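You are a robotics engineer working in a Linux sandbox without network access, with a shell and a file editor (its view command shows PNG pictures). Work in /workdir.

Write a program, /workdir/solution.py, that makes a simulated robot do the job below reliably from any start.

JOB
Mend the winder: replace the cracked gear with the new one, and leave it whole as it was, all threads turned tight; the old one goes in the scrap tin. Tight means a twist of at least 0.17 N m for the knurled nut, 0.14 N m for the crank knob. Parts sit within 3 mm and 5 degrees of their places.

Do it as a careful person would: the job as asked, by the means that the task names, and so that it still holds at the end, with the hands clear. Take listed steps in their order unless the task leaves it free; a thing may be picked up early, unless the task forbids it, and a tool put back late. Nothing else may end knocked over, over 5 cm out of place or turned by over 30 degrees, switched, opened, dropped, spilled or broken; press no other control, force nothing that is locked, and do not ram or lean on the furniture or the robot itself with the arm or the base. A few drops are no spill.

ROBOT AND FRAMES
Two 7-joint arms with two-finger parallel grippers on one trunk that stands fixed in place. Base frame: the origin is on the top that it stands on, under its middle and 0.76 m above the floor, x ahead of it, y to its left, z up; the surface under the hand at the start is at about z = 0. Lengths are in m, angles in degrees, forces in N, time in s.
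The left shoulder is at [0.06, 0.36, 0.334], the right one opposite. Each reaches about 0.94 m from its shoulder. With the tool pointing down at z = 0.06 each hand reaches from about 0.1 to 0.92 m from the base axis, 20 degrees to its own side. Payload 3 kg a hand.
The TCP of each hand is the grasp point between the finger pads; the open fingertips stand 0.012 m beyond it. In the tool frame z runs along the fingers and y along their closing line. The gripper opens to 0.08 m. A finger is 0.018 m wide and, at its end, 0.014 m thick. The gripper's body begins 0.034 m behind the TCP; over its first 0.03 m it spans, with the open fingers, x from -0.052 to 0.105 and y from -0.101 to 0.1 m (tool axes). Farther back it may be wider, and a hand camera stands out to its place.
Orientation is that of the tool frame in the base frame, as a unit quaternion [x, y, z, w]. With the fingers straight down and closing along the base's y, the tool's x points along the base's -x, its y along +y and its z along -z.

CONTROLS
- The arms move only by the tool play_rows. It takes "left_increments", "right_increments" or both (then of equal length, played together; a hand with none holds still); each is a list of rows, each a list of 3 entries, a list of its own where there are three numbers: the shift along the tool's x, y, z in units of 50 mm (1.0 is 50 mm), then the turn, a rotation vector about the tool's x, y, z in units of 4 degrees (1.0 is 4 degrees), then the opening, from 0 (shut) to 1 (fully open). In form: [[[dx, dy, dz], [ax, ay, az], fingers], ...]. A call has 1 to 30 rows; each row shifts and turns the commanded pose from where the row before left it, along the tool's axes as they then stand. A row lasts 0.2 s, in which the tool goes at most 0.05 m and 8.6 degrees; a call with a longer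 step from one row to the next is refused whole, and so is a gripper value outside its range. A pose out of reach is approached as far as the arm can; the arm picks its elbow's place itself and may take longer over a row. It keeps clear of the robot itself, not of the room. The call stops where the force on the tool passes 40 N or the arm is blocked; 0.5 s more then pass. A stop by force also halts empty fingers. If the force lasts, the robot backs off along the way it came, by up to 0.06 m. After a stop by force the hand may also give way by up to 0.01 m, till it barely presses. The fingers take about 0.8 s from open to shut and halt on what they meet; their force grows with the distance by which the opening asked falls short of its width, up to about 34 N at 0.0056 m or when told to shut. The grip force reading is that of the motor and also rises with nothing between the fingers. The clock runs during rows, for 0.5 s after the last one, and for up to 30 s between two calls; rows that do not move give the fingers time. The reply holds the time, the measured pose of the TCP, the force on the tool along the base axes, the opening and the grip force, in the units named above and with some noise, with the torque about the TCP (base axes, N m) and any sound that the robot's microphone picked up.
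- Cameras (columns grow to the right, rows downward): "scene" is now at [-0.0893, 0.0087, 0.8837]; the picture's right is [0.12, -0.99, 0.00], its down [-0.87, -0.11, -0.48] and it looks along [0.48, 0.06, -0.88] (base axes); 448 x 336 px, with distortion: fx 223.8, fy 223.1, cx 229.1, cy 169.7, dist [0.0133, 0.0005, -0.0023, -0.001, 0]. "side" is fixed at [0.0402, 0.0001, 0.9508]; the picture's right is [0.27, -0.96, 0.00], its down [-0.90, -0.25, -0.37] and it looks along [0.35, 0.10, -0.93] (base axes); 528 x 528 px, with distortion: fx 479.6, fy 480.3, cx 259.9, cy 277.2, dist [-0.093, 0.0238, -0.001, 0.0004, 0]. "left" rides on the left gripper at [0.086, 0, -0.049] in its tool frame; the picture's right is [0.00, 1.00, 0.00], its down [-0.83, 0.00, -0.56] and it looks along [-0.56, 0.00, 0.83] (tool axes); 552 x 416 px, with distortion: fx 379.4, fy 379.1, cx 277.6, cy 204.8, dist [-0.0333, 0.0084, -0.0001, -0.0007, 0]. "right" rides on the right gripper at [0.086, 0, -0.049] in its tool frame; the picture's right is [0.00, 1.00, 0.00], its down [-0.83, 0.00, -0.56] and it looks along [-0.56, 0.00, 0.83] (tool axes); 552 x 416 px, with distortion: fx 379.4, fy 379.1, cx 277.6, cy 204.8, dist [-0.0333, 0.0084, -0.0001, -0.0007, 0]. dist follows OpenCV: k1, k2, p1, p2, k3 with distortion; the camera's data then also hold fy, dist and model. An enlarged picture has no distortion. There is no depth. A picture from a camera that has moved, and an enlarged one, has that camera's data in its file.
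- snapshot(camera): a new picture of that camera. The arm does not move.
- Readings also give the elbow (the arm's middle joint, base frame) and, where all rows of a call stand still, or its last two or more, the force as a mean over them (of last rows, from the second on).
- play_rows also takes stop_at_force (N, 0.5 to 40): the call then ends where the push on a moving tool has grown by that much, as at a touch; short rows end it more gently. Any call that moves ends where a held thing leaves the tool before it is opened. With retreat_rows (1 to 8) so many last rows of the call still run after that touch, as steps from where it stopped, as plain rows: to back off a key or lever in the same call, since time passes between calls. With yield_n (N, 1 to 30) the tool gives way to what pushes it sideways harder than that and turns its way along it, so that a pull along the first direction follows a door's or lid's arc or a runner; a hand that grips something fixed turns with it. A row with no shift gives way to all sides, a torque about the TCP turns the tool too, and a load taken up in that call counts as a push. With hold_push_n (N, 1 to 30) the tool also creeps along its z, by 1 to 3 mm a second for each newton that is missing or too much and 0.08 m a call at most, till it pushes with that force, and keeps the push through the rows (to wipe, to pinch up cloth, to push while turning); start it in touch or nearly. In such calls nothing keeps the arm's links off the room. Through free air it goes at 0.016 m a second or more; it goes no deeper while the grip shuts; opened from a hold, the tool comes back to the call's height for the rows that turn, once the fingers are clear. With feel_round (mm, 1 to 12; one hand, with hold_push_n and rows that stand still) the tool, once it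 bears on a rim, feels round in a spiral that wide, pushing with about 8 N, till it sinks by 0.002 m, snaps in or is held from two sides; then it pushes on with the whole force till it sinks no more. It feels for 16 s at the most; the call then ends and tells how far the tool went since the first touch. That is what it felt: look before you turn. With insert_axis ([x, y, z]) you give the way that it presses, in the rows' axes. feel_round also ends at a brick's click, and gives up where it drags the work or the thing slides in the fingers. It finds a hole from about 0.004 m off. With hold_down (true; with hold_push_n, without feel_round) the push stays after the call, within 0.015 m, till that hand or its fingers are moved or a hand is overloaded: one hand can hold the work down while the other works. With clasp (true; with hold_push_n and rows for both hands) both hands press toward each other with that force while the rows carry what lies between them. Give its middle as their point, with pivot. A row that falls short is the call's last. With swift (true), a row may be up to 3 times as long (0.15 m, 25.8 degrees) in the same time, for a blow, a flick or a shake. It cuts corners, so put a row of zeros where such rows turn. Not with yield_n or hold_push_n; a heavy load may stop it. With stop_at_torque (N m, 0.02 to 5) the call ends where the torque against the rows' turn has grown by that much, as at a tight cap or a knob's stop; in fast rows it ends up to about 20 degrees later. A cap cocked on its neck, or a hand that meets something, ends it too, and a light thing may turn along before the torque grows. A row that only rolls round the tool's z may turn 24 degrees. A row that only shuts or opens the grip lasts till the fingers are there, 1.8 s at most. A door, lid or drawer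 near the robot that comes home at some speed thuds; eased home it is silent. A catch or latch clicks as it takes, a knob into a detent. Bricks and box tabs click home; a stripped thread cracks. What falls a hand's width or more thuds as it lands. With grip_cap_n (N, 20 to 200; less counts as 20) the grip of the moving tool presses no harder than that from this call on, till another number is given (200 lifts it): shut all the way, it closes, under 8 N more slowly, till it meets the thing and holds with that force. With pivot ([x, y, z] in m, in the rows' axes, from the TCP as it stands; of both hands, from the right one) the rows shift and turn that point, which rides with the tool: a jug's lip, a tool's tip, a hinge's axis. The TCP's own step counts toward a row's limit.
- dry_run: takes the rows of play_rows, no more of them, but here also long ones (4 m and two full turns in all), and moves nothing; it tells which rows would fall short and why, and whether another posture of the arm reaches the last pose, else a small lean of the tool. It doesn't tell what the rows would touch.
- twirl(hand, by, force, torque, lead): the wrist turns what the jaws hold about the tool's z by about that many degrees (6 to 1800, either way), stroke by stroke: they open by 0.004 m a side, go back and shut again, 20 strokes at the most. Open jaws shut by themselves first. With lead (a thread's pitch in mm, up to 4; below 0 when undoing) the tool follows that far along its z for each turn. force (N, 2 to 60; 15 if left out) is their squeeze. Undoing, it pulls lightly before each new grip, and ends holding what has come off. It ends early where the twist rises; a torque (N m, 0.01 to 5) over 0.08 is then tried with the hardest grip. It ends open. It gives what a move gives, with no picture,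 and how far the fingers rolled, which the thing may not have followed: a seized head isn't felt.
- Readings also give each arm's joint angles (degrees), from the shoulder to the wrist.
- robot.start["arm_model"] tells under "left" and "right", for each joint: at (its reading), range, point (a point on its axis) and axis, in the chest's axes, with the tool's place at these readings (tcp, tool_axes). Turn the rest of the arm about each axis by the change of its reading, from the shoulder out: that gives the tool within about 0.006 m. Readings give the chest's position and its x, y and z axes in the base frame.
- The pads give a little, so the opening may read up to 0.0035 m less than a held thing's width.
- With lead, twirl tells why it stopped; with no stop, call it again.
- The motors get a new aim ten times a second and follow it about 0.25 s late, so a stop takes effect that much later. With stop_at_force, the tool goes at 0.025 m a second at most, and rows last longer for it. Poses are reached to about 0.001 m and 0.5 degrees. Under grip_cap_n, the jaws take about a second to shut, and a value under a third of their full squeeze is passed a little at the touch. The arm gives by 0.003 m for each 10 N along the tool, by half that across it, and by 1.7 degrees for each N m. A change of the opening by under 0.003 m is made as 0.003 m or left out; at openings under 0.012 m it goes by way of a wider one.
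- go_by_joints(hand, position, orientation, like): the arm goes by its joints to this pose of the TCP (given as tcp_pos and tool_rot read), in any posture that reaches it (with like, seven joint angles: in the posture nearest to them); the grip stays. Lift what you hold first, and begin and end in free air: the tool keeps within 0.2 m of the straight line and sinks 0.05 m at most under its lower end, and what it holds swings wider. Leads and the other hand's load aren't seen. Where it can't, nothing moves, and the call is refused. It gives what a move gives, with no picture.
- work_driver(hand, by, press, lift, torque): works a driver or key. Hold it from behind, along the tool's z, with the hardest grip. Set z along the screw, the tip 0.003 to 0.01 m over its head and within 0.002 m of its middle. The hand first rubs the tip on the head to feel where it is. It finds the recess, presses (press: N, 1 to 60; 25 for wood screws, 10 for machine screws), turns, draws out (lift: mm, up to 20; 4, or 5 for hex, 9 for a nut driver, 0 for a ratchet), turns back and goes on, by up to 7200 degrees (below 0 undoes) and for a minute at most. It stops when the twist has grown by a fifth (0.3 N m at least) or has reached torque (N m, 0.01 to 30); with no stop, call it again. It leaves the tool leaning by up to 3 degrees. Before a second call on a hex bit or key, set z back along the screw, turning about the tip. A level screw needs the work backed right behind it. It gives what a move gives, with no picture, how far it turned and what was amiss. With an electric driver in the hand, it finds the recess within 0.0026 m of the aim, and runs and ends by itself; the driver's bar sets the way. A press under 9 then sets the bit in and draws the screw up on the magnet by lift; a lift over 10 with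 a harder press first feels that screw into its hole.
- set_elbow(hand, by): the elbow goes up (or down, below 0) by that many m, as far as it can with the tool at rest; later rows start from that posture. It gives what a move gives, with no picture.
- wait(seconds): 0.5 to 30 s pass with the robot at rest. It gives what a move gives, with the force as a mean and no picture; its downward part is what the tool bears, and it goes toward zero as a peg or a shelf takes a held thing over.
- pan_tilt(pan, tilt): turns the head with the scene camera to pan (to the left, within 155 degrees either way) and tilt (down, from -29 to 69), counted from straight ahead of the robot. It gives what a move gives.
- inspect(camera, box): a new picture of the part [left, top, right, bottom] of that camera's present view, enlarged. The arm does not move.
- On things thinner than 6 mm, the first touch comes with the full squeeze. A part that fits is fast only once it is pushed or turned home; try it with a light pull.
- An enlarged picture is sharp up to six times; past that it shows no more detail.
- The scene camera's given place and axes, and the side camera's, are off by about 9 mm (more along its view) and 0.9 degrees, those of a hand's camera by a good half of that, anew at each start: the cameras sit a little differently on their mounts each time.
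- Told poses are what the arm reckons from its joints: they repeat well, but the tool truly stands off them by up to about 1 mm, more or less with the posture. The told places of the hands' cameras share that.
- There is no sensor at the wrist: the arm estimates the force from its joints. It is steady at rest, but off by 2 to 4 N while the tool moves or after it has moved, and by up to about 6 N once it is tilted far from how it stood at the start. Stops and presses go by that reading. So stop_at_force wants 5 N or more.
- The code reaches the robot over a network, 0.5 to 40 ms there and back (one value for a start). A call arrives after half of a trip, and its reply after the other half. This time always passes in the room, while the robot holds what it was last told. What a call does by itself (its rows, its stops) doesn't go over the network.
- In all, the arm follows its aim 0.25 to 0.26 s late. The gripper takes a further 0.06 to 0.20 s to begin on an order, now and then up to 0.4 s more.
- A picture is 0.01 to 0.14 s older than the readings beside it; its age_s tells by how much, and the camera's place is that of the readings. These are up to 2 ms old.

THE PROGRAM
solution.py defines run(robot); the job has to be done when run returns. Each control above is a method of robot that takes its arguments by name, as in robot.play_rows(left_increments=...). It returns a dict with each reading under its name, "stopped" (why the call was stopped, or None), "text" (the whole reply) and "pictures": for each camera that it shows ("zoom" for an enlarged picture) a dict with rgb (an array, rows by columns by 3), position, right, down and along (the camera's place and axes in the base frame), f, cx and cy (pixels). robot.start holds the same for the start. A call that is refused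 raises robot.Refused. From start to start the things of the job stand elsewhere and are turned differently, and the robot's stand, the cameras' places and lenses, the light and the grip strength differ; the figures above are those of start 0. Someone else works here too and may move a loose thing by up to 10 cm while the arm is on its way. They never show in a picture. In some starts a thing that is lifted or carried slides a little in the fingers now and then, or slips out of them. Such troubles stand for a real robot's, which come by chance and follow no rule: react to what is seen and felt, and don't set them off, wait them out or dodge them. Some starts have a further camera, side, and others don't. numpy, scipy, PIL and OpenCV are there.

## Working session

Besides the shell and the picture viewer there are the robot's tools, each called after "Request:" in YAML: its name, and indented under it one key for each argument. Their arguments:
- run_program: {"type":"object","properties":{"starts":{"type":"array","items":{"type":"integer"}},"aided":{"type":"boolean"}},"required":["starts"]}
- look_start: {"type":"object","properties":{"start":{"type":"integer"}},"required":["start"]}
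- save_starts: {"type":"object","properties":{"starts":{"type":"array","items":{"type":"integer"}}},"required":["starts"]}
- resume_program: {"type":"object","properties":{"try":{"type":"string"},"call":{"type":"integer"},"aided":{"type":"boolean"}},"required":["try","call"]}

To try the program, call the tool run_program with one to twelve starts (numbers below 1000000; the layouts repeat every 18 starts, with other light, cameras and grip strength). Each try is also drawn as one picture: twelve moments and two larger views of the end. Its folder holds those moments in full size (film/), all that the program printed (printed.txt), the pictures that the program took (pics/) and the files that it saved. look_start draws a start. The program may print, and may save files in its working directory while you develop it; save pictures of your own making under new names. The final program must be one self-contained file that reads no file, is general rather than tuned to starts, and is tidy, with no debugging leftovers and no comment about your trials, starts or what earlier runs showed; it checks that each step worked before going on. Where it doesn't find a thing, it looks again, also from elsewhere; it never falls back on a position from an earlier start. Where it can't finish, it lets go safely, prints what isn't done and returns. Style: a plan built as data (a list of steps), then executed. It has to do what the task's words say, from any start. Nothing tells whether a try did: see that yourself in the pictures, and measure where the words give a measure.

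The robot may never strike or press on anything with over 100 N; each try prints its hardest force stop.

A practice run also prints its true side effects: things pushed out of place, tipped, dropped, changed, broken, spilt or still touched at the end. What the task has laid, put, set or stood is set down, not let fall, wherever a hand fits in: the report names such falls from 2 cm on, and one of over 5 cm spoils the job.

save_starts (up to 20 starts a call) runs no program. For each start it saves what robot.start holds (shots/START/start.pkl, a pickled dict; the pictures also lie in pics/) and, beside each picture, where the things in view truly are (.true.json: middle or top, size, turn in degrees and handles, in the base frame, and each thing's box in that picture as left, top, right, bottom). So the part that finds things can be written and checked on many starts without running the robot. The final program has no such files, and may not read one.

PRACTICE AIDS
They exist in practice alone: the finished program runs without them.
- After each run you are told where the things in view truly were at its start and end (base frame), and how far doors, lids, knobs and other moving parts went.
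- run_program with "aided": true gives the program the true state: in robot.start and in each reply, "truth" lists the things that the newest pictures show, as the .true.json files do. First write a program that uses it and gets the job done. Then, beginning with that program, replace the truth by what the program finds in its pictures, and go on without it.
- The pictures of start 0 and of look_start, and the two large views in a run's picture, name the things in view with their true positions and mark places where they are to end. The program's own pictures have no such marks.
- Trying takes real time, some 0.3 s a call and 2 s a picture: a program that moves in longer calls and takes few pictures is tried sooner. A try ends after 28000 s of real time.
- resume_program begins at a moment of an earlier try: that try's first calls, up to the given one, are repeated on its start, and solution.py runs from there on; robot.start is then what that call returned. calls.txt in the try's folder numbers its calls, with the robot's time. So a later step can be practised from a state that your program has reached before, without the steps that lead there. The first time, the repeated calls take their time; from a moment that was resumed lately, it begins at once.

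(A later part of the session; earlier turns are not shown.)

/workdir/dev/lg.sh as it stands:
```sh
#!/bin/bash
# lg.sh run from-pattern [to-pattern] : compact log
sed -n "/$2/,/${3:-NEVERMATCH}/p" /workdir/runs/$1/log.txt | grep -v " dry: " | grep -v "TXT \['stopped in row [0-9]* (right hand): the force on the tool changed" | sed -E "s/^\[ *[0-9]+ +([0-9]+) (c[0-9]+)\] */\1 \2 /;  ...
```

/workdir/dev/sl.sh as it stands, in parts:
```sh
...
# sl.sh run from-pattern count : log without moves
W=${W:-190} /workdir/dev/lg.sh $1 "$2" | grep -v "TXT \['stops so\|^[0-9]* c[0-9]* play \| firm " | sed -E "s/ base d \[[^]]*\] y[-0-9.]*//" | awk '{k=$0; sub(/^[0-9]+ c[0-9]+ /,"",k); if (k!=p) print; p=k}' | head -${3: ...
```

```bash
cd /workdir && W=400 dev/lg.sh 040_start15 "STEP 12" "STEP 14" | grep -v "play [0-9]* at\|cap200\|sf15\|sf8" | sed -E 's/ Mz.*op/ op/; s/ J .*//' | cut -c1-200; echo; W=400 dev/lg.sh 040_start103 "STEP 17" "STEP 18" | grep "TWIST\|PRINT\|_right_nut" | sed -E 's/^[0-9]+ c[0-9]+ //; s/TWIST //' | cut -c1-130 | tr '\n' ' '
```

```text
418 c210 === STEP 12 put on new gear
422 c214 043_idler_pin OK sup [0.71, 0.87] [354.3 100.9 24.9] y-0.1 d [0.3 0.2 0.1] y-0.0 base d [0.2 0.2 0.1] y-0.0
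426 c218 044_new_gear OK sup [0.94] [295. -170. 8.5] y-0.1 d [-0.1 0. 0.] y-0.0 base d [-0. -0. -0.] y0.0 TRUE [0.295, -0.17, 0.018] y-90.0 t0 [0.008, 0.029]
432 c222 045_hand_new_gear sup 0.95 shift [0.03 -0.23 0.2] turn [0.15 -0.03 -0.] TRUE [0.295, -0.17, 0.018] y-90.0 t0 [0.008, 0.029]
442 c227 046_hand_new_gear sup 0.55 shift [-0.01 0.67 -0.92] turn [0.87 0.07 1.07] TRUE [0.355, 0.101, 0.078] y-83.0 t0 [0.068, 0.088]
442 c227 SLID new gear
446 c228 play 20 sf6 at [354.5 101.4 53.7 89.4 1.1] e [0.3 0.6 12.8 0.2 0.1] F [-1.2 -1.2 0.1] op 0.0195 40.0
454 c230 play 8 sf6 at [354.1 100.8 44.4 89.4 0.9] e [-0.1 0.1 3.5 0.2 -0.1] F [-2.2 -1.8 1.2] op 0.0195 40.1
456 c232 047_new_gear OK sup [0.36, 0.94] [354.3 100.4 25.3] y7.5 d [0.1 -0.5 0.4] y7.4 base d [2. 0.1 0.] y-0.0 TRUE [0.354, 0.1, 0.034] y-82.0 t0 [0.024, 0.045]
456 c232 === STEP 13 put on plate
460 c236 048_left_stud OK sup [0.43, 0.94] [353.6 212.2 47.] y-0.1 d [-2.8 0.2 0.] y0.0 base d [-2.6 -0. -0.] y0.0
464 c239 049_right_stud OK sup [0.5, 0.84] [354.5 -52. 46.8] y-0.1 d [1. 0. -0.] y0.0 base d [0. 0. -0.1] y0.0
464 c239 ALIGN [356.3 80. 8.9] y-0.1 -> [354.1 80.1 8.8] y0.2
468 c242 050_base NOT SEEN sup [0.29] [354.1 80.1 8.8] y0.2 d [0. 0. 0.] y0.0 base d [0. 0. 0.] y0.0
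468 c242 PRINT put on plate: the base is not to be seen where it should be
482 c250 051_left_stud OK sup [0.36, 0.91] [354. 212. 46.9] y-0.4 d [-1.9 -0. -0.] y0.0 base d [-1.5 0.3 -0.] y0.0
486 c253 052_right_stud OK sup [0.48, 0.95] [354.7 -52.2 46.9] y-0.4 d [1. -0.3 0.] y0.0 base d [0.8 -0.4 -0.] y0.0
486 c253 ALIGN [355.2 79.8 8.9] y-0.4 -> [354.3 79.9 8.8] y0.2
490 c256 053_base OK sup [0.39] [356. 79.5 8.9] y0.2 d [1.7 -0.3 0.1] y-0.0 base d [1.7 -0.3 0.1] y-0.0
492 c260 054_plate OK sup [0.95] [251.1 80.8 8.6] y0.4 d [-0.2 0. 0.] y0.1 base d [0. 0. -0.] y-0.0 TRUE [0.251, 0.081, 0.013] y-89.0 t0 [0.008, 0.018]
498 c264 055_hand_plate sup 1.00 shift [0.07 -0.04 -0.33] turn [-0.15 -0.15 0.01] TRUE [0.251, 0.081, 0.013] y-89.0 t0 [0.008, 0.018]
504 c268 056_hand_plate sup 1.00 shift [0.01 -0.02 0.07] turn [-0.02 -0.08 0.02] TRUE [0.355, 0.08, 0.097] y-89.0 t0 [0.092, 0.102]
504 c268 firm plate
507 c269 play 21 sf6 at [356.2 79.4 72.5 90.5 0.6] e [0.2 -0.2 23.1 0.1 0.5] F [-3.4 -1.8 -3.] op 0.0357 39.8
516 c271 play 13 sf6 at [355.3 80.2 64.3 90.1 -0.8] e [-0.7 0.6 14.9 -0.3 -0.9] F [-1.2 -1.8 -4.3] op 0.0357 40.2
518 c273 play 11 sf6 at [355.4 80.2 65.6 90.2 0.2] e [-0.6 0.5 16.2 -0.2 0.2] F [-1.4 -2.2 -4.6] op 0.0357 39.9
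526 c275 play 10 sf6 at [355.8 79.5 63.3 90.3 0.1] e [-0.3 -0.1 13.9 -0. 0.] F [-5.4 -1.8 -2.7] op 0.0357 40.1
528 c277 play 10 sf6 at [355.8 79.3 65. 90.3 -0.] e [-0.2 -0.3 15.6 -0. -0.1] F [-6.1 -1.5 -2.4] op 0.0357 39.9
535 c279 play 10 sf6 at [356.2 79.7 63.4 90.4 0.4] e [0.2 0. 14. 0.1 0.3] F [-4.4 -3.1 -3.4] op 0.0357 39.6
536 c280 PRINT put on plate: the plate does not go down on the base
543 c287 057_hand_plate sup 0.99 shift [-0.01 -0.05 -0.] turn [0.39 -0. -0.2] TRUE [0.254, 0.079, 0.043] y-90.0 t1 [0.037, 0.049]
543 c287 firm plate
546 c288 play 13 sf6 at [254.6 79.3 15.3 90.3 -0.] e [1.6 -0.1 3.9 0.2 -0.1] F [-0.6 -2.1 -4.7] op 0.0357 39.3
548 c290 058_plate OK sup [0.96] [254.8 79.1 8.9] y0.0 d [1.8 -0.2 0.] y-0.0 base d [0. 0. -0.] y-0.0 TRUE [0.254, 0.079, 0.013] y-90.0 t0 [0.008, 0.018]
553 c294 059_left_stud OK sup [0.42, 0.89] [354.6 211.9 47.] y0.1 d [-0.4 0.5 0.] y-0.0 base d [-0.9 0.2 -0.] y-0.0
557 c297 060_right_stud OK sup [0.52, 0.84] [355. -52.2 46.9] y0.1 d [-1.7 0. -0.] y0.0 base d [-1.3 0.1 -0.1] y0.0
557 c297 ALIGN [356. 79.5 8.9] y0.2 -> [354.8 79.9 8.8] y0.1
561 c300 061_base OK sup [0.38] [355.7 79.7 8.7] y0.1 d [1. -0.2 -0.1] y0.0 base d [1. -0.2 -0.1] y0.0
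564 c304 062_plate OK sup [0.97] [254.9 79.4 8.9] y0.1 d [0.1 0.3 0.] y0.0 base d [0. -0. 0.] y0.0 TRUE [0.254, 0.079, 0.013] y-90.0 t0 [0.008, 0.018]
569 c308 063_hand_plate sup 0.99 shift [0.11 0.06 -0.29] turn [-0.09 0.1 -0.06] TRUE [0.254, 0.079, 0.013] y-90.0 t0 [0.008, 0.018]
574 c312 064_hand_plate sup 1.00 shift [0.02 -0.01 0.08] turn [-0.03 0.02 0.01] TRUE [0.356, 0.079, 0.097] y-90.0 t0 [0.091, 0.102]
574 c312 firm plate
578 c313 play 21 sf6 at [356.1 80.1 63.4 90.1 -0.3] e [0.3 0.2 14.1 -0.1 -0.2] F [-2.6 -1.9 -3.4] op 0.0357 40.1
587 c315 play 9 sf6 at [355.2 80.4 53.6 90.3 -0.2] e [-0.6 0.5 4.3 0.1 -0.1] F [-2.7 -1.6 -1.9] op 0.0357 40.0
589 c317 065_plate OK sup [0.55, 0.99] [355.1 79.8 46.9] y0.4 d [-0.6 0.1 -0.1] y0.2 base d [-0.5 -0. 0.] y-0.0 TRUE [0.355, 0.08, 0.051] y-90.0 t0 [0.046, 0.056]
589 c317 === STEP 14 put on left nut

083_right_nut OK sup [0.83, 0.98] [355.3 -52.7 61.3] y0.2 d [0.1 -0. 0.1] y-0.0 base d [0.3 -0.1 0.] y-0.0 TRUE [0.355, -0.052, 0. 0.00 0.04 0.19 0.18 0.07 -0.07 -0.02 0.10 0.17 0.14 -0.14 0.05 0.09 0.19 0.18 0.17 0.07 0.16 0.15 0.27 0.22 -0.03 0.11 -0.11 084_right_nut OK sup [0.85, 0.99] [355.3 -52.7 56.] y0.2 d [0. -0.1 -5.2] y-0.0 base d [0.1 -0. 0.] y-0.0 TRUE [0.355, -0.053, 0.0 PRINT screw home right nut: the right nut does not come tight 085_right_nut OK sup [0.84, 0.99] [354.3 -52.9 55.9] y0.2 d [-1. -0.2 -0.1] y-0.0 base d [-1. -0.1 -0.] y-0.0 TRUE [0.355, -0.053, 0.02 0.11 0.11 0.20 -0.09 0.15 0.01 0.14 0.26 0.13 -0.12 0.27 086_right_nut OK sup [0.85, 0.98] [354.9 -53.2 55.9] y0.2 d [0.6 -0.3 -0.] y-0.0 base d [0.6 -0.3 -0.] y-0.0 TRUE [0.354, -0.053,  PRINT the right nut holds a twist of 0.26 N m 
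```

```bash
cd /workdir && ls src dev | head -80 && wc -l src/* && cat dev/build.sh && cat src/70_steps*
```

```text
dev:
build.sh
cs.sh
dims.py
drop.py
e1.py
e10.py
e11.py
e12.py
e2.py
e3.py
e4.py
e5.py
e6.py
e7.py
e8.py
e9.py
ed.py
fk.py
geo.py
hooks.py
lg.sh
lib0.py
lib1.py
mkstate.py
mo_stat.py
mont.py
mount0.npy
mount8.npy
off.py
r1.py
r10.py
r11.py
r12.py
r13.py
r14.py
r15.py
r2.py
r3.py
r4.py
r5.py
r6.py
r7.py
r8.py
r9.py
sl.sh
sol_032.py
sol_040.py
src_v0
src_v1
src_v2
src_v3
src_v4
src_v5
src_v6
src_v7
st
sup.py
t1.py
t2.py
t3.py
t4.py
t5.py
t6.py
t7.py
t8.py
t9.py
vis.py
x1.py
x2.py

src:
10_geometry.py
20_shapes.py
30_vision.py
40_arm.py
50_bench.py
60_hand.py
70_steps.py
  273 src/10_geometry.py
  128 src/20_shapes.py
  345 src/30_vision.py
  138 src/40_arm.py
  100 src/50_bench.py
  639 src/60_hand.py
  379 src/70_steps.py
 2002 total
#!/bin/bash
# build.sh [stop-step] [resume-state] [extra.py]  (no args: dev build of the whole plan; "final": no hooks)
cd /workdir
cat src/[1-9]*.py > solution.py
if [ "$1" != final ]; then cat dev/hooks.py >> solution.py; echo "STOP=${1:-99}; RESUME='${2:+/workdir/$2}'" >> solution.py; [ -n "$3" ] && cat $3 >> solution.py; fi
python3 -c "import ast;ast.parse(open('solution.py').read())" && wc -l solution.py


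# ---------------------------------------------------------------- the steps

PITCH, THREAD_LENGTH = 0.001, 0.006
REGRIP = 0.009      # the fingers open by this much between two strokes
SPINNING = 0.08     # a part that resists with less twist (N m) than this is not down yet
TWIST_MARGIN = 0.05
TIN_BOTTOM = 0.004
LEFT_HAND_AWAY, LEFT_POSTURE = np.array([0.4, 0.62, 0.443, 0, 0]), [25, -40, -47, 124, -28, 86, -12]
# The calibration's stances, in the winder's frame: far ones first, then near the right nut.
FAR_LOOKS = [(0, -0.10, 0.25, 0, 0), (0, -0.12, 0.25, 90, 0), (0, -0.10, 0.25, 180, 0)]
NEAR_LOOKS = [(0, -0.132, 0.12, 200, 0), (0, -0.132, 0.12, 140, 0), (0, -0.165, 0.13, 90, 22), (0, -0.132, 0.12, 70, 0),
              (0, -0.132, 0.12, 0, 0), (-0.035, -0.132, 0.12, 0, -18)]


def clear_left_hand(hand):
    arm = Arm(hand.robot, "left")
    arm.move(at_height(arm.stance, LEFT_HAND_AWAY[2])).play()
    arm.go_like(LEFT_HAND_AWAY, LEFT_POSTURE)


def scene_views(robot):
    yield View(robot.start["pictures"]["scene"])
    for pan in (0, 20, -20):
        robot.pan_tilt(pan=pan, tilt=60)
        yield View(robot.snapshot(camera="scene")["pictures"]["scene"])


def find_winder(hand):
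    """Find the mat, and the winder on it, roughly with the head's camera."""
    bench, steps = hand.bench, np.linspace(-0.035, 0.035, 25)
    for view in scene_views(hand.robot):
        found = find_mat(view)
        if found:
            mat, bench.mat_half, island = found
            bench.set_winder(frame(z=MAT_THICKNESS) @ island)
            trials = [bench.base.pose @ frame(yaw=half + turn) for half in (0, 180) for turn in range(-4, 5, 2)]
            view.map_edges(1.0)
            pose, merit = rank([view], bench.assembly(bench.base.pose), trials, lattice(steps, steps, [0]))
            if merit > 0.3:
                bench.set_winder(pose)
                bench.mat = frame(z=MAT_THICKNESS) @ mat
                return
    raise Trouble("the winder is nowhere to be seen")


def calibrate_camera(hand):
    """Calibrate the hand camera's mount, and place the winder exactly, from views all round it."""
    bench, views = hand.bench, []
    marks = [bench.things[name] for name in ("plate", "right nut", "left nut")]
    for looks, margin, reach in ((FAR_LOOKS, 0.3, 0.02), (NEAR_LOOKS, 0.02, 0.006)):
        for *point, yaw, tilt in looks:
            with suppress(OutOfReach):
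                hand.travel(np.r_[moved(bench.base.pose, point), yaw + bench.yaw, tilt], opening=0.08)
                views.append(hand.photograph(moved(marks[1].pose, cloud(NUT)), margin))
                if len(views) == 1:
                    whole = bench.assembly(bench.base.pose)
                    place_winder(bench, capture(views[0], whole, bench.base.pose, 0.045, np.arange(-5, 5.1)))
        for view in views:
            view.others = bench.scene(*marks)
        shape = bench.assembly(bench.base.pose, marks)
        hand.mount, pose, support = calibrate(views, hand.mount, shape, bench.base.pose, reach)
        place_winder(bench, pose)
    if len(views) < 6 or support < GLIMPSED:
        raise Trouble("the camera could not be calibrated")


def place_winder(bench, pose):
    """Take a better pose of the winder, and with it of the mat that was seen round it."""
    bench.mat = frame(*place_of(pose) - place_of(bench.base.pose)) @ bench.mat
    bench.set_winder(frame(*place_of(pose), yaw_of(pose)))


def find(hand, thing):
    if thing.pose is None:
        hand.search(thing)


def room_to_turn(hand, part, stance):
    """The yaws between which the hand can turn a threaded part."""
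    low, high = np.clip(np.array(part.thread.room) + hand.bench.yaw, *YAWS)
    while high - low > 50:
        if not hand.arm.reaches(at_yaw(stance, low - 10)):
            low += 15
        elif not hand.arm.reaches(at_yaw(stance, high + 10)):
            high -= 15
        else:
            return low, high
    raise OutOfReach(f"the wrist has no room to turn the {part.name}")


def unscrew(hand, part):
    """Turn a part up its thread, stroke by stroke, until it follows a light pull; it ends in the fingers."""
    arm, stance = hand.arm, hand.approach(part)
    seat = hand.bench.seat_of(part)[2, 3] + part.hold.height * MM
    low, high = room_to_turn(hand, part, stance)
    while stance[2] < seat + part.entry * MM:
        arm.move(at_yaw(stance, low), turn=SPIN).grip(0)
        stance = raised(stance, PITCH * (high - low) / 360)
        arm.move(at_yaw(stance, high), turn=SPIN).play(free=False, grip_cap_n=FULL_GRIP)
        if not hand.pinches():
            raise Trouble(f"the fingers have lost the {part.name}")
        if stance[2] > seat + THREAD_LENGTH - PITCH:
            before = arm.height
            arm.move(raised(arm.stance, 0.0035)).rest().play(free=False)
            if arm.height - before > 0.0015:
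                part.pose = frame(*stance_of(arm.tool)[:3] - UP * part.hold.height * MM)
                hand.take_hold(part)
                return
            arm.move(at_yaw(stance, high))
        arm.grip(hand.width + REGRIP)
    raise Trouble(f"the {part.name} does not come off its thread")


def grasp(hand, part):
    """Get a part into the fingers, off its thread if it is on one."""
    if not part.mounted:
        hand.stand_up(part)
        hand.pick(part)
    elif part.thread:
        unscrew(hand, part)
    else:
        hand.pick(part)
        part.turn = yaw_of(inverse(hand.bench.things[part.bearer].pose) @ part.pose)


def take_off(hand, part):
    """Take a part off the winder and stand it on the mat."""
    if part.mounted:
        grasp(hand, part)
        hand.lift()
        if part.thread:
            hand.arm.move(at_yaw(hand.arm.stance, part.hold.yaw + hand.bench.yaw), turn=SPIN).play()
        hand.park()
    hand.stand_up(part)


def scrap(hand, gear, tin):
    """Lay the old gear in the tin; the new one is to go in turned as that one was."""
    bench = hand.bench
    if not bench.in_tin(gear) or hand.stance_round(gear) is not None:
        hand.expect(tin, hand.look_closely(tin))
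        grasp(hand, gear)
        hand.lift()
        hand.set_down(moved(tin.pose, (0, 0, TIN_BOTTOM)), gear.hold.yaw + bench.yaw)
    if not bench.in_tin(gear):
        raise Trouble("the cracked gear is not in the tin")
    bench.things["new gear"].turn = gear.turn


def align_winder(hand):
    """Measure how the winder is turned, from where its two studs stand."""
    bench, ends = hand.bench, []
    for stud in (bench.things["left stud"], bench.things["right stud"]):
        hand.expect(stud, hand.look_closely(stud))
        ends.append(stud.pose[:2, 3].copy())
    across, along = ends[0] - ends[1]
    pose = frame(*np.mean(ends, 0), bench.floor, np.degrees(np.arctan2(-across, along)))
    bench.shift_winder(pose @ inverse(bench.base.pose))


def put_on(hand, part):
    """Set a part on its bearer; a threaded one is turned until its thread takes."""
    bench = hand.bench
    if part.mounted and (part.thread or bench.is_seated(part)):
        return
    take_off(hand, part)
    bearer = bench.things[part.bearer]
    if bearer is bench.base:
        align_winder(hand)
    yaw = part.hold.yaw + bench.yaw
    over = moved(bench.seat_of(part), (0, 0, part.hold.height * MM + HOVER))
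    hand.travel(np.r_[over, yaw, part.hold.tilt], opening=0.08)
    hand.expect(bearer, hand.examine(bearer))
    hand.pick(part)
    hand.lift()
    goal = hand.facing(bench.seat_of(part), yaw, part.period)
    hand.travel(hand.stance_for(goal))
    if hand.has_slid() and (hand.sag or part.thread or abs(hand.stance_for(goal)[4] - part.hold.tilt) > 8):
        raise Trouble(f"the {part.name} has slid in the fingers")
    hand.let_go(start_thread(hand, goal, yaw) if part.thread else hand.fit_on(goal, 0.0015))
    hand.expect(part, hand.examine(part))
    if not (part.thread or bench.is_seated(part)):
        raise Trouble(f"the {part.name} is not in its place")


def start_thread(hand, goal, yaw):
    """Set the held part on its thread and give it a first stroke; returns the pose that it went to."""
    arm, part = hand.arm, hand.held
    low, high = room_to_turn(hand, part, arm.stance)
    hand.descend(raised(hand.stance_for(goal), part.entry * MM + 0.004), 0, 8)
    goal = hand.facing(goal, high, 1)
    arm.move(at_height(hand.stance_for(goal), arm.stance[2]), turn=SPIN).play()
    seat, goal = goal[2, 3], hand.fit_on(goal, THREAD_LENGTH + 0.0013)
    if part.two_faced and goal[2, 3] < seat + 0.002:
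        hand.in_hand, hand.as_seen = (overturned(part.shape, pose) for pose in (hand.in_hand, hand.as_seen))
        part.mounted, part.upset = False, True
        raise Trouble(f"the {part.name} slides past its thread, so it has to be turned over")
    arm.move(raised(at_yaw(arm.stance, low), -0.001 - PITCH * (high - low) / 360), turn=SPIN).play(free=False)
    arm.grip(hand.width + REGRIP).move(at_yaw(arm.stance, yaw), turn=SPIN)
    return goal


def felt_twist(hand, start, end, squeeze):
    """One stroke from start to end; returns the twist that the part resists with, as it goes when let go."""
    arm = hand.arm
    arm.move(start, turn=SPIN).grip(0).move(end, turn=SPIN).rest(3).play(free=False, grip_cap_n=squeeze)
    held = arm.reading("moment")[2]
    arm.grip(hand.width + REGRIP).rest(3).play(free=False)
    return held - arm.reading("moment")[2]


def screw_home(hand, part):
    """Run a part down its thread with a light grip, then tighten it in short strokes, measuring the twist."""
    put_on(hand, part)
    bench, arm, stance = hand.bench, hand.arm, hand.approach(part)
    seat = bench.seat_of(part)[2, 3] + part.hold.height * MM
    low, high = room_to_turn(hand, part, stance)

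    def run_down(stance, press):
        lower = at_height(stance, max(stance[2] - PITCH * (high - low) / 360, seat))
        arm.move(at_yaw(stance, high), turn=SPIN).grip(0).move(raised(at_yaw(lower, low), -press), turn=SPIN)
        arm.grip(hand.width + REGRIP).play(free=False, grip_cap_n=LIGHT_GRIP)
        return lower

    while stance[2] > seat:
        stance = run_down(stance, 0.0007 if stance[2] > seat + 0.002 else 0)
    stance, twists, wanted = at_height(stance, seat), [0], part.thread.twist + TWIST_MARGIN
    for count in range(24):
        start, squeeze = low + 10 + count * 7 % 40, FIRM_GRIP if count < 10 else FULL_GRIP
        twists.append(felt_twist(hand, at_yaw(stance, start), at_yaw(stance, start - 6), squeeze))
        twist = sorted(twists)[-2]        # the highest that two strokes bear out
        if twist > wanted:
            break
        if twists[-1] < SPINNING:
            run_down(stance, 0)
    back = at_yaw(stance, part.hold.yaw + bench.yaw)
    arm.move(back, turn=SPIN).play()
    arm.move(raised(back, HOVER)).rest().play()
    hand.expect(part, hand.examine(part))
    if not bench.is_seated(part) or twist < SPINNING + TWIST_MARGIN:
        take_off(hand, part)
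        raise Trouble(f"the {part.name} does not run true on its thread")
    if twist <= wanted:
        raise Trouble(f"the {part.name} does not come tight")
    print(f"the {part.name} holds a twist of {twist:.2f} N m")


def turn_back(hand, crank):
    """Fitting the parts may have turned the gears: lead the crank by its handle back to where it stood."""
    bench, arm = hand.bench, hand.arm

    def at_handle(pose):
        return np.r_[moved(pose, np.array(HANDLE) * MM), yaw_of(pose), 0]

    for _ in range(3):
        hand.travel(raised(at_handle(crank.pose), HOVER), opening=0.034)
        hand.expect(crank, hand.examine(crank))
        error = wrapped(yaw_of(crank.pose) - bench.yaw - crank.turn)
        if abs(error) < 2:
            return
        if hand.descend(at_handle(crank.pose), 0.004, 8) > 0.0015:
            raise Trouble("the fingers met something on their way to the crank's handle")
        arm.grip(0).play(free=False, grip_cap_n=LIGHT_GRIP)
        crank.pose = crank.pose @ frame(yaw=-error)
        arm.move(at_handle(crank.pose), 0.001).rest().grip(0.034).play(free=False)
    raise Trouble("the crank does not turn back")


def withdraw(hand):
    hand.travel(at_height(hand.arm.stance, 0.26), opening=0.08)


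PLAN = [
    (clear_left_hand,),
    (find_winder,),
    (calibrate_camera,),
    (find, "tin"),
    (find, "new gear"),
    (take_off, "cone"),
    (take_off, "knob"),
    (take_off, "crank"),
    (take_off, "right nut"),
    (take_off, "left nut"),
    (take_off, "plate"),
    (scrap, "cracked gear", "tin"),
    (put_on, "new gear"),
    (put_on, "plate"),
    (put_on, "left nut"),
    (screw_home, "left nut"),
    (put_on, "right nut"),
    (screw_home, "right nut"),
    (put_on, "crank"),
    (put_on, "knob"),
    (screw_home, "knob"),
    (put_on, "cone"),
    (turn_back, "crank"),
    (withdraw,),
]


# ---------------------------------------------------------------- carrying out the plan

ATTEMPTS = 10


def describe(step):
    return " ".join([step[0].__name__.replace("_", " "), *step[1:2]])


def get_clear(hand):
    """Draw the hand up from the work, with the part that it holds unless that is gone or sits on the winder."""
    arm = hand.arm
    arm.rows = []
    if hand.held:
        arm.rest(3).play(free=False)
        if hand.held.mounted or not hand.holds_on():
            hand.held.missing = True
            hand.give_up(arm.tool @ hand.in_hand)
    with suppress(OutOfReach):
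        if hand.held:
            hand.lift()
        elif arm.stance[2] < 0.2:
            arm.grip(arm.reading("opening") + 0.008).move(raised(arm.stance, HOVER), GENTLE).play(stop_at_force=15)


def get_ready(hand, trouble):
    """Begin a try at a step with an easy arm, empty fingers and nothing missing, after whatever trouble."""
    bench = hand.bench
    if trouble:
        get_clear(hand)
        for part in bench.things.values():
            part.missing |= part.upset and part is not hand.held and not bench.in_tin(part)
    if bench.mat is not None and (isinstance(trouble, OutOfReach) or hand.is_twisted()):
        hand.untwist()
    if hand.held:
        hand.park()
    for thing in bench.things.values():
        if thing.missing:
            hand.search(thing)


def attempt(hand, step):
    """Carry out a step, recovering from its troubles; tells whether it got done."""
    trouble = None
    for _ in range(ATTEMPTS):
        try:
            get_ready(hand, trouble)
            step[0](hand, *[hand.bench.things[name] for name in step[1:]])
            return True
        except (Trouble, hand.robot.Refused) as error:
            trouble = error
            print(f"{describe(step)}: {trouble}")
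    return False


def stand_down(hand):
    """Give up safely: put down whatever is still held, if need be on what is right below, and withdraw."""
    with suppress(Trouble, hand.robot.Refused):
        get_clear(hand)
        if hand.held:
            hand.park()
    with suppress(Trouble, hand.robot.Refused):
        if hand.held:
            hand.descend(at_height(hand.arm.stance, hand.bench.floor), 0.03, 6)
            hand.let_go(hand.arm.tool @ hand.in_hand)
        if hand.bench.mat is not None:
            withdraw(hand)


def run(robot):
    hand = Hand(robot, Bench())
    for number, step in enumerate(PLAN):
        if not attempt(hand, step):
            stand_down(hand)
            print("not done:", ", ".join(map(describe, PLAN[number:])))
            return
    print("the winder is mended")
```

```bash
cd /workdir && cat src/50_bench.py src/40_arm.py src/20_shapes.py
```

```text
# ---------------------------------------------------------------- what is known of the bench

MAT_THICKNESS = 0.008
UPRIGHT = 6         # a thing that leans less than this stands


class Bench:
    """The things of the job with their poses as last seen, and the mat that they stand on."""

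    def __init__(self):
        self.things = things_of_the_job()
        self.base = self.things["base"]
        self.mat = self.mat_half = None
        self.shunned = []       # a scene of the spaces in which no part is to be left

    @property
    def floor(self):
        return self.base.pose[2, 3]

    @property
    def yaw(self):
        return yaw_of(self.base.pose)

    def mounted(self):
        return [thing for thing in self.things.values() if thing.mounted]

    def loose(self):
        return [thing for thing in self.things.values() if thing.hold and not (thing.mounted or self.in_tin(thing))]

    def in_tin(self, thing):
        return np.abs(change_between(self.things["tin"].pose, thing.pose)[0][:2]).max() < 0.03

    def scene(self, *without):
        left_out = [thing.name for thing in without if thing]
        return [(thing.shape, thing.pose) for thing in self.things.values()
                if thing.pose is not None and thing.name not in left_out]

    def backdrop(self):
        """The room that the things behind the mat may take up."""
        return BACKDROP, self.mat @ frame(x=self.mat_half[0])

    def relief(self, margin, floor, *without):
        return Relief([*self.scene(*without), self.backdrop()], self.floor + floor, margin)

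    def on_mat(self, points, border=0.0):
        return (np.abs(moved(inverse(self.mat), points)[..., :2]) < self.mat_half - border).all(-1)

    def places_for(self, part):
        """Places all over the mat, those nearest to a part's spot first."""
        shifts = lattice(np.arange(-40, 41), np.arange(-60, 61), [0]) * 0.008
        shifts = shifts[np.argsort(np.linalg.norm(shifts, axis=1), kind="stable")]
        places = moved(self.base.pose, shifts + np.r_[part.spot[:2], 0] * MM)
        return places[self.on_mat(places, 0.04 if part.upset else 0.018)]

    def is_sunk(self, thing, pose):
        return moved(pose, cloud(thing.shape))[:, 2].min() < self.floor - MAT_THICKNESS - 0.004

    def ground(self, thing):
        """A function that gives the height on which a thing would lie at some points."""
        relief = Relief(self.scene(thing), self.floor - MAT_THICKNESS, 0)
        return lambda points: np.maximum(relief.under(points), self.floor - MAT_THICKNESS * ~self.on_mat(points))

    def assembly(self, origin, things=None):
        """The winder as one shape, in the frame of origin."""
        return [Placed(thing.shape, inverse(origin) @ thing.pose) for thing in things or self.mounted()]

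    def set_winder(self, pose):
        for thing in self.mounted():
            thing.pose = pose @ frame(0, *np.array(thing.seat) * MM)

    def shift_winder(self, change):
        for thing in self.mounted():
            thing.pose = change @ thing.pose

    def seat_of(self, part):
        bearer = self.things[part.bearer]
        return bearer.pose @ frame(0, *(np.array(part.seat) - bearer.seat) * MM, part.turn)

    def off_seat(self, part):
        """How far a part is from its seat: sideways, and upward."""
        shift = change_between(self.seat_of(part), part.pose)[0]
        return np.hypot(*shift[:2]), shift[2]

    def is_seated(self, part):
        sideways, upward = self.off_seat(part)
        return part.mounted and sideways < 0.003 and abs(upward) < 0.0022

    def settle_on_bearer(self, part):
        """If a freely fitted part turns out to sit on its bearer, take it so."""
        sideways, upward = self.off_seat(part)
        if lean_of(part.pose) < UPRIGHT and sideways < 0.003 and -0.003 < upward < (0.009 if part.thread else 0.003):
            part.pose = frame(*part.pose[:2, 3], self.seat_of(part)[2, 3], yaw_of(part.pose))
            part.mounted, part.upset = True, False

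    def settle_on_mat(self, part):
        """If a freely fitted part turns out to stand on the mat, take it so."""
        if lean_of(part.pose) < UPRIGHT and abs(part.pose[2, 3] - self.floor) < 0.003:
            part.pose, part.upset = frame(*part.pose[:2, 3], self.floor, yaw_of(part.pose)), False


# ---------------------------------------------------------------- the arm

PINCH = 0.007                                 # parts are pinched this far beyond the TCP
FINGERTIP = 0.005                             # and the fingers end this far beyond that
BRISK, LADEN, GENTLE, CREEP = 0.024, 0.014, 0.005, 0.002    # m a row
SWING, SPIN = 7.5, 23.0                       # degrees a row
YAWS = -40, 255                               # what the wrist allows
TILTS = -28, 50                               # what the hand allows, close to the mat
SHOULDER = np.array([0.06, -0.36])
CRAMPED, STRETCHED = 0.3, 0.8                 # how near to the shoulder, and how far from it, the wrist works well
LIGHT_GRIP, FIRM_GRIP, FULL_GRIP = 20, 35, 200


def tool_at(stance):
    """The tool's pose at a stance: the pinch point, the yaw, and the tilt about the closing line."""
    return turned(frame(*stance[:4]), (0, 180 + stance[4], 0)) @ frame(z=-PINCH)


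def wrist_at(stance):
    return moved(tool_at(stance), (0, 0, -0.21))


def from_shoulder(points):
    return np.linalg.norm(points[..., :2] - SHOULDER, axis=-1)


def wrist_yaw(yaw):
    return np.mean(YAWS) + wrapped(yaw - np.mean(YAWS))


def stance_of(tool):
    yaw = wrist_yaw(np.degrees(np.arctan2(-tool[0, 1], tool[1, 1])))
    along = moved(frame(yaw=-yaw), tool[:3, 2])
    return np.r_[moved(tool, (0, 0, PINCH)), yaw, np.degrees(np.arctan2(-along[0], -along[2]))]


def raised(stance, height):
    return stance + [0, 0, height, 0, 0]


def at_height(stance, height):
    return np.r_[stance[:2], height, stance[3:]]


def at_yaw(stance, yaw):
    return np.r_[stance[:3], yaw, stance[4]]


def between(start, end, pace, turn):
    """Stances from start, which is left out, to end, no more than pace and turn apart."""
    change = end - start
    count = np.ceil(max(np.linalg.norm(change[:3]) / pace, np.linalg.norm(change[3:]) / turn, 1))
    return np.linspace(start, end, int(count) + 1)[1:]


class Arm:
    """One arm. Moves are queued as rows, from the pose that it is aimed at, and then played."""

    def __init__(self, robot, hand):
        self.robot, self.hand, self.reply = robot, hand, robot.start
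        self.rows, self.opening = [], 0.08
        self.aim = self.stance = None
        self.rebase()

    def rebase(self):
        self.aim = self.tool
        self.stance = stance_of(self.aim)

    def reading(self, name):
        return np.array(self.reply[f"{self.hand}_{name}"])

    @property
    def tool(self):
        pose = frame(*self.reading("tcp_pos"))
        pose[:3, :3] = Rotation.from_quat(self.reading("tool_rot")).as_matrix()
        return pose

    @property
    def height(self):
        return stance_of(self.tool)[2]

    def row(self, shift, turn):
        return [(shift / 0.05).tolist(), (turn / 4).tolist(), float(self.opening / 0.08)]

    def move(self, stance, pace=BRISK, turn=SWING):
        for aim in map(tool_at, between(self.stance, stance, pace, turn)):
            shift, swing = change_between(self.aim, aim)
            shift = np.round(shift, 4)        # the arm takes its steps in tenths of a millimetre
            self.rows.append(self.row(shift, swing))
            self.aim = nudged(self.aim, np.r_[shift, swing])
        self.stance = stance
        return self

    def rest(self, count=1):
        self.rows += [self.row(np.zeros(3), np.zeros(3))] * count
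        return self

    def grip(self, opening):
        self.opening = min(opening, 0.08)
        return self.rest()

    def play(self, free=True, **options):
        """Play the queued rows and tell whether a touch ended them. In free air, errors mend the aim."""
        rows, self.rows = self.rows, []
        if any(np.linalg.norm(turn) * 4 > 8.5 for _, turn, _ in rows):
            options["swift"] = True
        for first in range(0, len(rows), 30):
            self.reply = self.robot.play_rows(**{f"{self.hand}_increments": rows[first:first + 30]}, **options)
            shift, turn = change_between(self.aim, self.tool)
            if self.reply["stopped"]:
                break
        if self.reply["stopped"] or np.linalg.norm(shift) > 0.006 or np.linalg.norm(turn) > 2:
            self.rebase()
            if self.reply["stopped"] and "stop_at_force" in options:
                return True
            raise Trouble(self.reply["stopped"]) if self.reply["stopped"] else OutOfReach("the arm fell short")
        if free:
            self.aim = nudged(self.aim, 0.35 * np.r_[shift, turn])
        return False

    def go_like(self, stance, joints):
        """Go to a stance in the posture nearest to some joint angles."""
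        goal = tool_at(stance)
        self.reply = self.robot.go_by_joints(hand=self.hand, position=place_of(goal).tolist(), like=joints,
                                             orientation=Rotation.from_matrix(goal[:3, :3]).as_quat().tolist())
        self.rebase()
        if self.reply["stopped"] or np.linalg.norm(self.stance[:3] - stance[:3]) > 0.02:
            raise Trouble(self.reply["stopped"] or "the arm fell short")

    def reaches(self, *stances):
        if any(from_shoulder(wrist_at(stance)) > STRETCHED + 0.03 for stance in stances):
            return False
        legs = zip([self.stance, *stances], stances)
        path = [self.aim] + [tool_at(each) for start, end in legs for each in between(start, end, 1.0, 60)]
        rows = [self.row(*change_between(start, end)) for start, end in zip(path, path[1:])]
        return "every row is in reach" in self.robot.dry_run(**{f"{self.hand}_increments": rows})["text"]


# ---------------------------------------------------------------- the things

def stud(height, tip=2.0):
    return [Solid((0, 3), (height - 1.6, 3), (height, tip), rims=(-1,))]


def shafted(teeth):
    return [Toothed(teeth, 0), Solid((10, 10.5), (31.5, 10.5), (32, 10), rims=(-1,)),
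            Solid((32, 0.3), (44.8, 0.3), core=(13.4, 13.4), rims=(-1,))]


def fingers(opening):
    return [block(low, high, (width, thick), at=(0, side * (opening / MM + thick) / 2))
            for side in (-1, 1) for low, high, width, thick in ((-8, 12, 18, 14), (-34, -8, 20, 28))]


STUD_V, CRANK_V, IDLER_V, CONE_V = 132, -50, 21, 64     # places along the winder
HANDLE = 0, -53.3, 36                                   # the thick of the crank's handle

BASE = [Solid((0, 0.1), (0.4, 1.5), (1.5, 2.6), (3, 3), (13, 3), (14.5, 2.6), (15.6, 1.5), (16, 0.1), core=(109, 304)),
        Solid((16, 10), (38, 10), at=(0, -STUD_V), rims=(-1,)), Solid((16, 10), (38, 10), at=(0, STUD_V), rims=(-1,)),
        Solid((16, 2), (122, 2), at=(50, 145)), Solid((122, 2), (142, 2), core=(0, 16), at=(50, 145), flanks=False)]
PLATE = [block(0, 10, (36, 296), rims=(0, 1)),
         *[bore(radius, face, (0, along)) for face in (0, 10)
           for radius, along in ((11.3, CRANK_V), (11.3, CONE_V), (3.75, -STUD_V), (3.75, STUD_V))]]
NUT = [Solid((0, 12.1), (1.2, 12.5), (10.7, 12.5), (11.9, 11.85), rims=(0, -1)), bore(3.35, 0), bore(3.35, 11.9)]
KNOB = [Solid((0, 12.1), (1.2, 12.4), (10.7, 12.4), (11.9, 11.85), (15.8, 10.5), rims=(0, -2, -1)), bore(3.35, 0)]
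CRANK = [Solid((0, 16), (12.7, 16), rims=(0, -1)), block(0, 12.7, (15, 15), rims=(0, -1), flanks=False, hole=True),
         Solid((1.9, 0.5), (3.9, 2.5), (9, 2.5), (11, 0.5), core=(10.6, 45), at=(0, -37)),
         Solid((11, 4.9), (30.4, 9.3), (36.3, 10.4), (46.5, 7.5), (48, 5.8), at=HANDLE[:2])]
CONE = [Solid((0, 22), (16, 21), rims=(0,)), Solid((16, 40), (19, 40), rims=(-1,)),
        Solid((19, 21), (92.8, 17.15), (94.7, 15.5))]
GEAR = [Toothed(14, 90), Solid((10, 10.2), (19.7, 10.2), (20.5, 9.6), rims=(-1,)), bore(3.4, 0), bore(3.4, 20.5)]
TIN = [Solid((0, 8.6), (3, 11.6), (18.3, 12.4), (20.3, 11.4), core=(76.8, 76.8), hole=True),
       block(0, 3, (88, 88), flanks=False),
       *[block(3, 20, np.where(at, 2, 86), at=at, flanks=False) for at in ((48, 0), (-48, 0), (0, 48), (0, -48))]]
BACKDROP = [Solid(*[(height, 200 - 0.73 * height) for height in range(0, 271, 10)], core=(200, 1400), at=(318, 0)),
            block(0, 190, (300, 400), at=(235, 500))]
SWEEP = [Solid((70, 100), (200, 100), core=(0, 2 * STUD_V))]       # the room that the hand needs over the winder
HAND = [block(-64, -34, (40, 202)), block(-140, -64, (58, 204)), block(-76, -40, (26, 34), at=(-39, 0)),
        block(-80, -62, (44, 30), at=(45, 0)), block(-80, -44, (42, 44), at=(84.5, 0)),
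        Solid((-165, 50), (-103, 50), core=(70, 0)), Solid((-270, 75), (-165, 75))]


@dataclass
class Hold:
    """How the hand takes a part: it pinches it at a height (mm).

    yaw and tilt are the hand's while the part is on the winder; a keyed part is taken that way
    wherever it stands. One that has fallen may be taken at other points too, or up to leeway aside.
    """
    height: float
    yaw: float = 0.0
    tilt: float = 0.0
    keyed: bool = False
    others: tuple = ()
    leeway: float = 6.0


@dataclass
class Thread:
    """The twist that makes a part tight, and the yaws between which the hand has room to turn it."""
    twist: float
    room: tuple = (0, 240)


@dataclass(eq=False)
class Thing:
    """Something on the bench."""
    name: str
    shape: list
    seat: tuple = None          # where it sits on the winder: mm along it, and above its foot
    bearer: str = None          # what it sits on there
    entry: float = 0.0          # how far it goes down on the bearer, in mm
    turn: float = 0.0           # how it is turned on the bearer
    period: float = 360.0       # the turn after which it fits again
    doubt: float = 0.0          # the turn within which it may have to be felt for
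    thread: Thread = None
    hold: Hold = None
    spot: tuple = None          # where it waits: mm across and along the winder, and the hand's yaw
    wobble: float = 0.1         # how far it may lean where it stands
    soft: bool = False          # its edges are rounded and faint
    two_faced: bool = False     # it looks the same upside down
    rests: tuple = (0,)         # the angles by which it may lie tipped about its y axis
    props: tuple = (0,)         # and those by which one of its ends may be propped up
    pose: np.ndarray = None
    tints: list = ()            # the colours in which it has been seen
    mounted: bool = True        # it is on the winder
    upset: bool = False         # it is astray, and may lie in any way, at any height
    misses: tuple = ()          # the stances in which the hand has failed to take it
    missing: bool = False       # it has to be looked for


def things_of_the_job():
    def gear(name, **more):
        return Thing(name, GEAR, (IDLER_V, 16), "idler pin", 21, period=360 / 14, doubt=12,
                     hold=Hold(18.5, 90, others=[(0, 0, 5)]), spot=(-30, -220, 90), rests=(0, 90, 150, 180), **more)

    def nut(side, along, hold, **more):
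        return Thing(f"{side} nut", NUT, (along, 48), f"{side} stud", 11, period=1, two_faced=True, rests=(0, 90),
                     hold=Hold(*hold, others=[(0, 0, 3)]), **more)

    things = [
        Thing("base", BASE, (0, 0)),
        Thing("right stud", stud(21), (-STUD_V, 38)),
        Thing("left stud", stud(21), (STUD_V, 38)),
        Thing("crank pin", stud(11), (CRANK_V, 61)),
        Thing("idler pin", stud(21, 1.5), (IDLER_V, 16)),
        Thing("large gear", shafted(26), (CRANK_V, 16)),
        Thing("small gear", [*shafted(10), bore(3.4, 44.8)], (CONE_V, 16)),
        gear("cracked gear"),
        gear("new gear", mounted=False),
        Thing("plate", PLATE, (0, 38), "base", 24, two_faced=True,
              hold=Hold(6.5, 90, keyed=True, leeway=30), spot=(-103, 0, 90)),
        nut("right", -STUD_V, (7.5, 0, 0), thread=Thread(0.17), spot=(110, -172, 0)),
        nut("left", STUD_V, (8.2, 15, -12), thread=Thread(0.17, (-40, 70)), spot=(143, -16, 0)),
        Thing("crank", CRANK, (CRANK_V, 48.5), "large gear", 24, doubt=6, wobble=3,
              rests=(0, -87, 87), props=(0, -30, 30),
              hold=Hold(8.8, 248, keyed=True, others=[HANDLE, (0, -33, 6.5)]), spot=(124, -92, 0)),
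        Thing("knob", KNOB, (CRANK_V, 62.4), "crank pin", 10, period=1, rests=(0, 90, 180),
              thread=Thread(0.14), hold=Hold(7), spot=(146, -172, 0)),
        Thing("cone", CONE, (CONE_V, 49), "small gear", 13, period=90, doubt=48, rests=(0, 42, 107),
              hold=Hold(71, others=[(0, 0, 84), (0, 0, 50)]), spot=(130, 115, 20)),
        Thing("tin", TIN, period=90, soft=True, mounted=False),
    ]
    return {thing.name: thing for thing in things}
```

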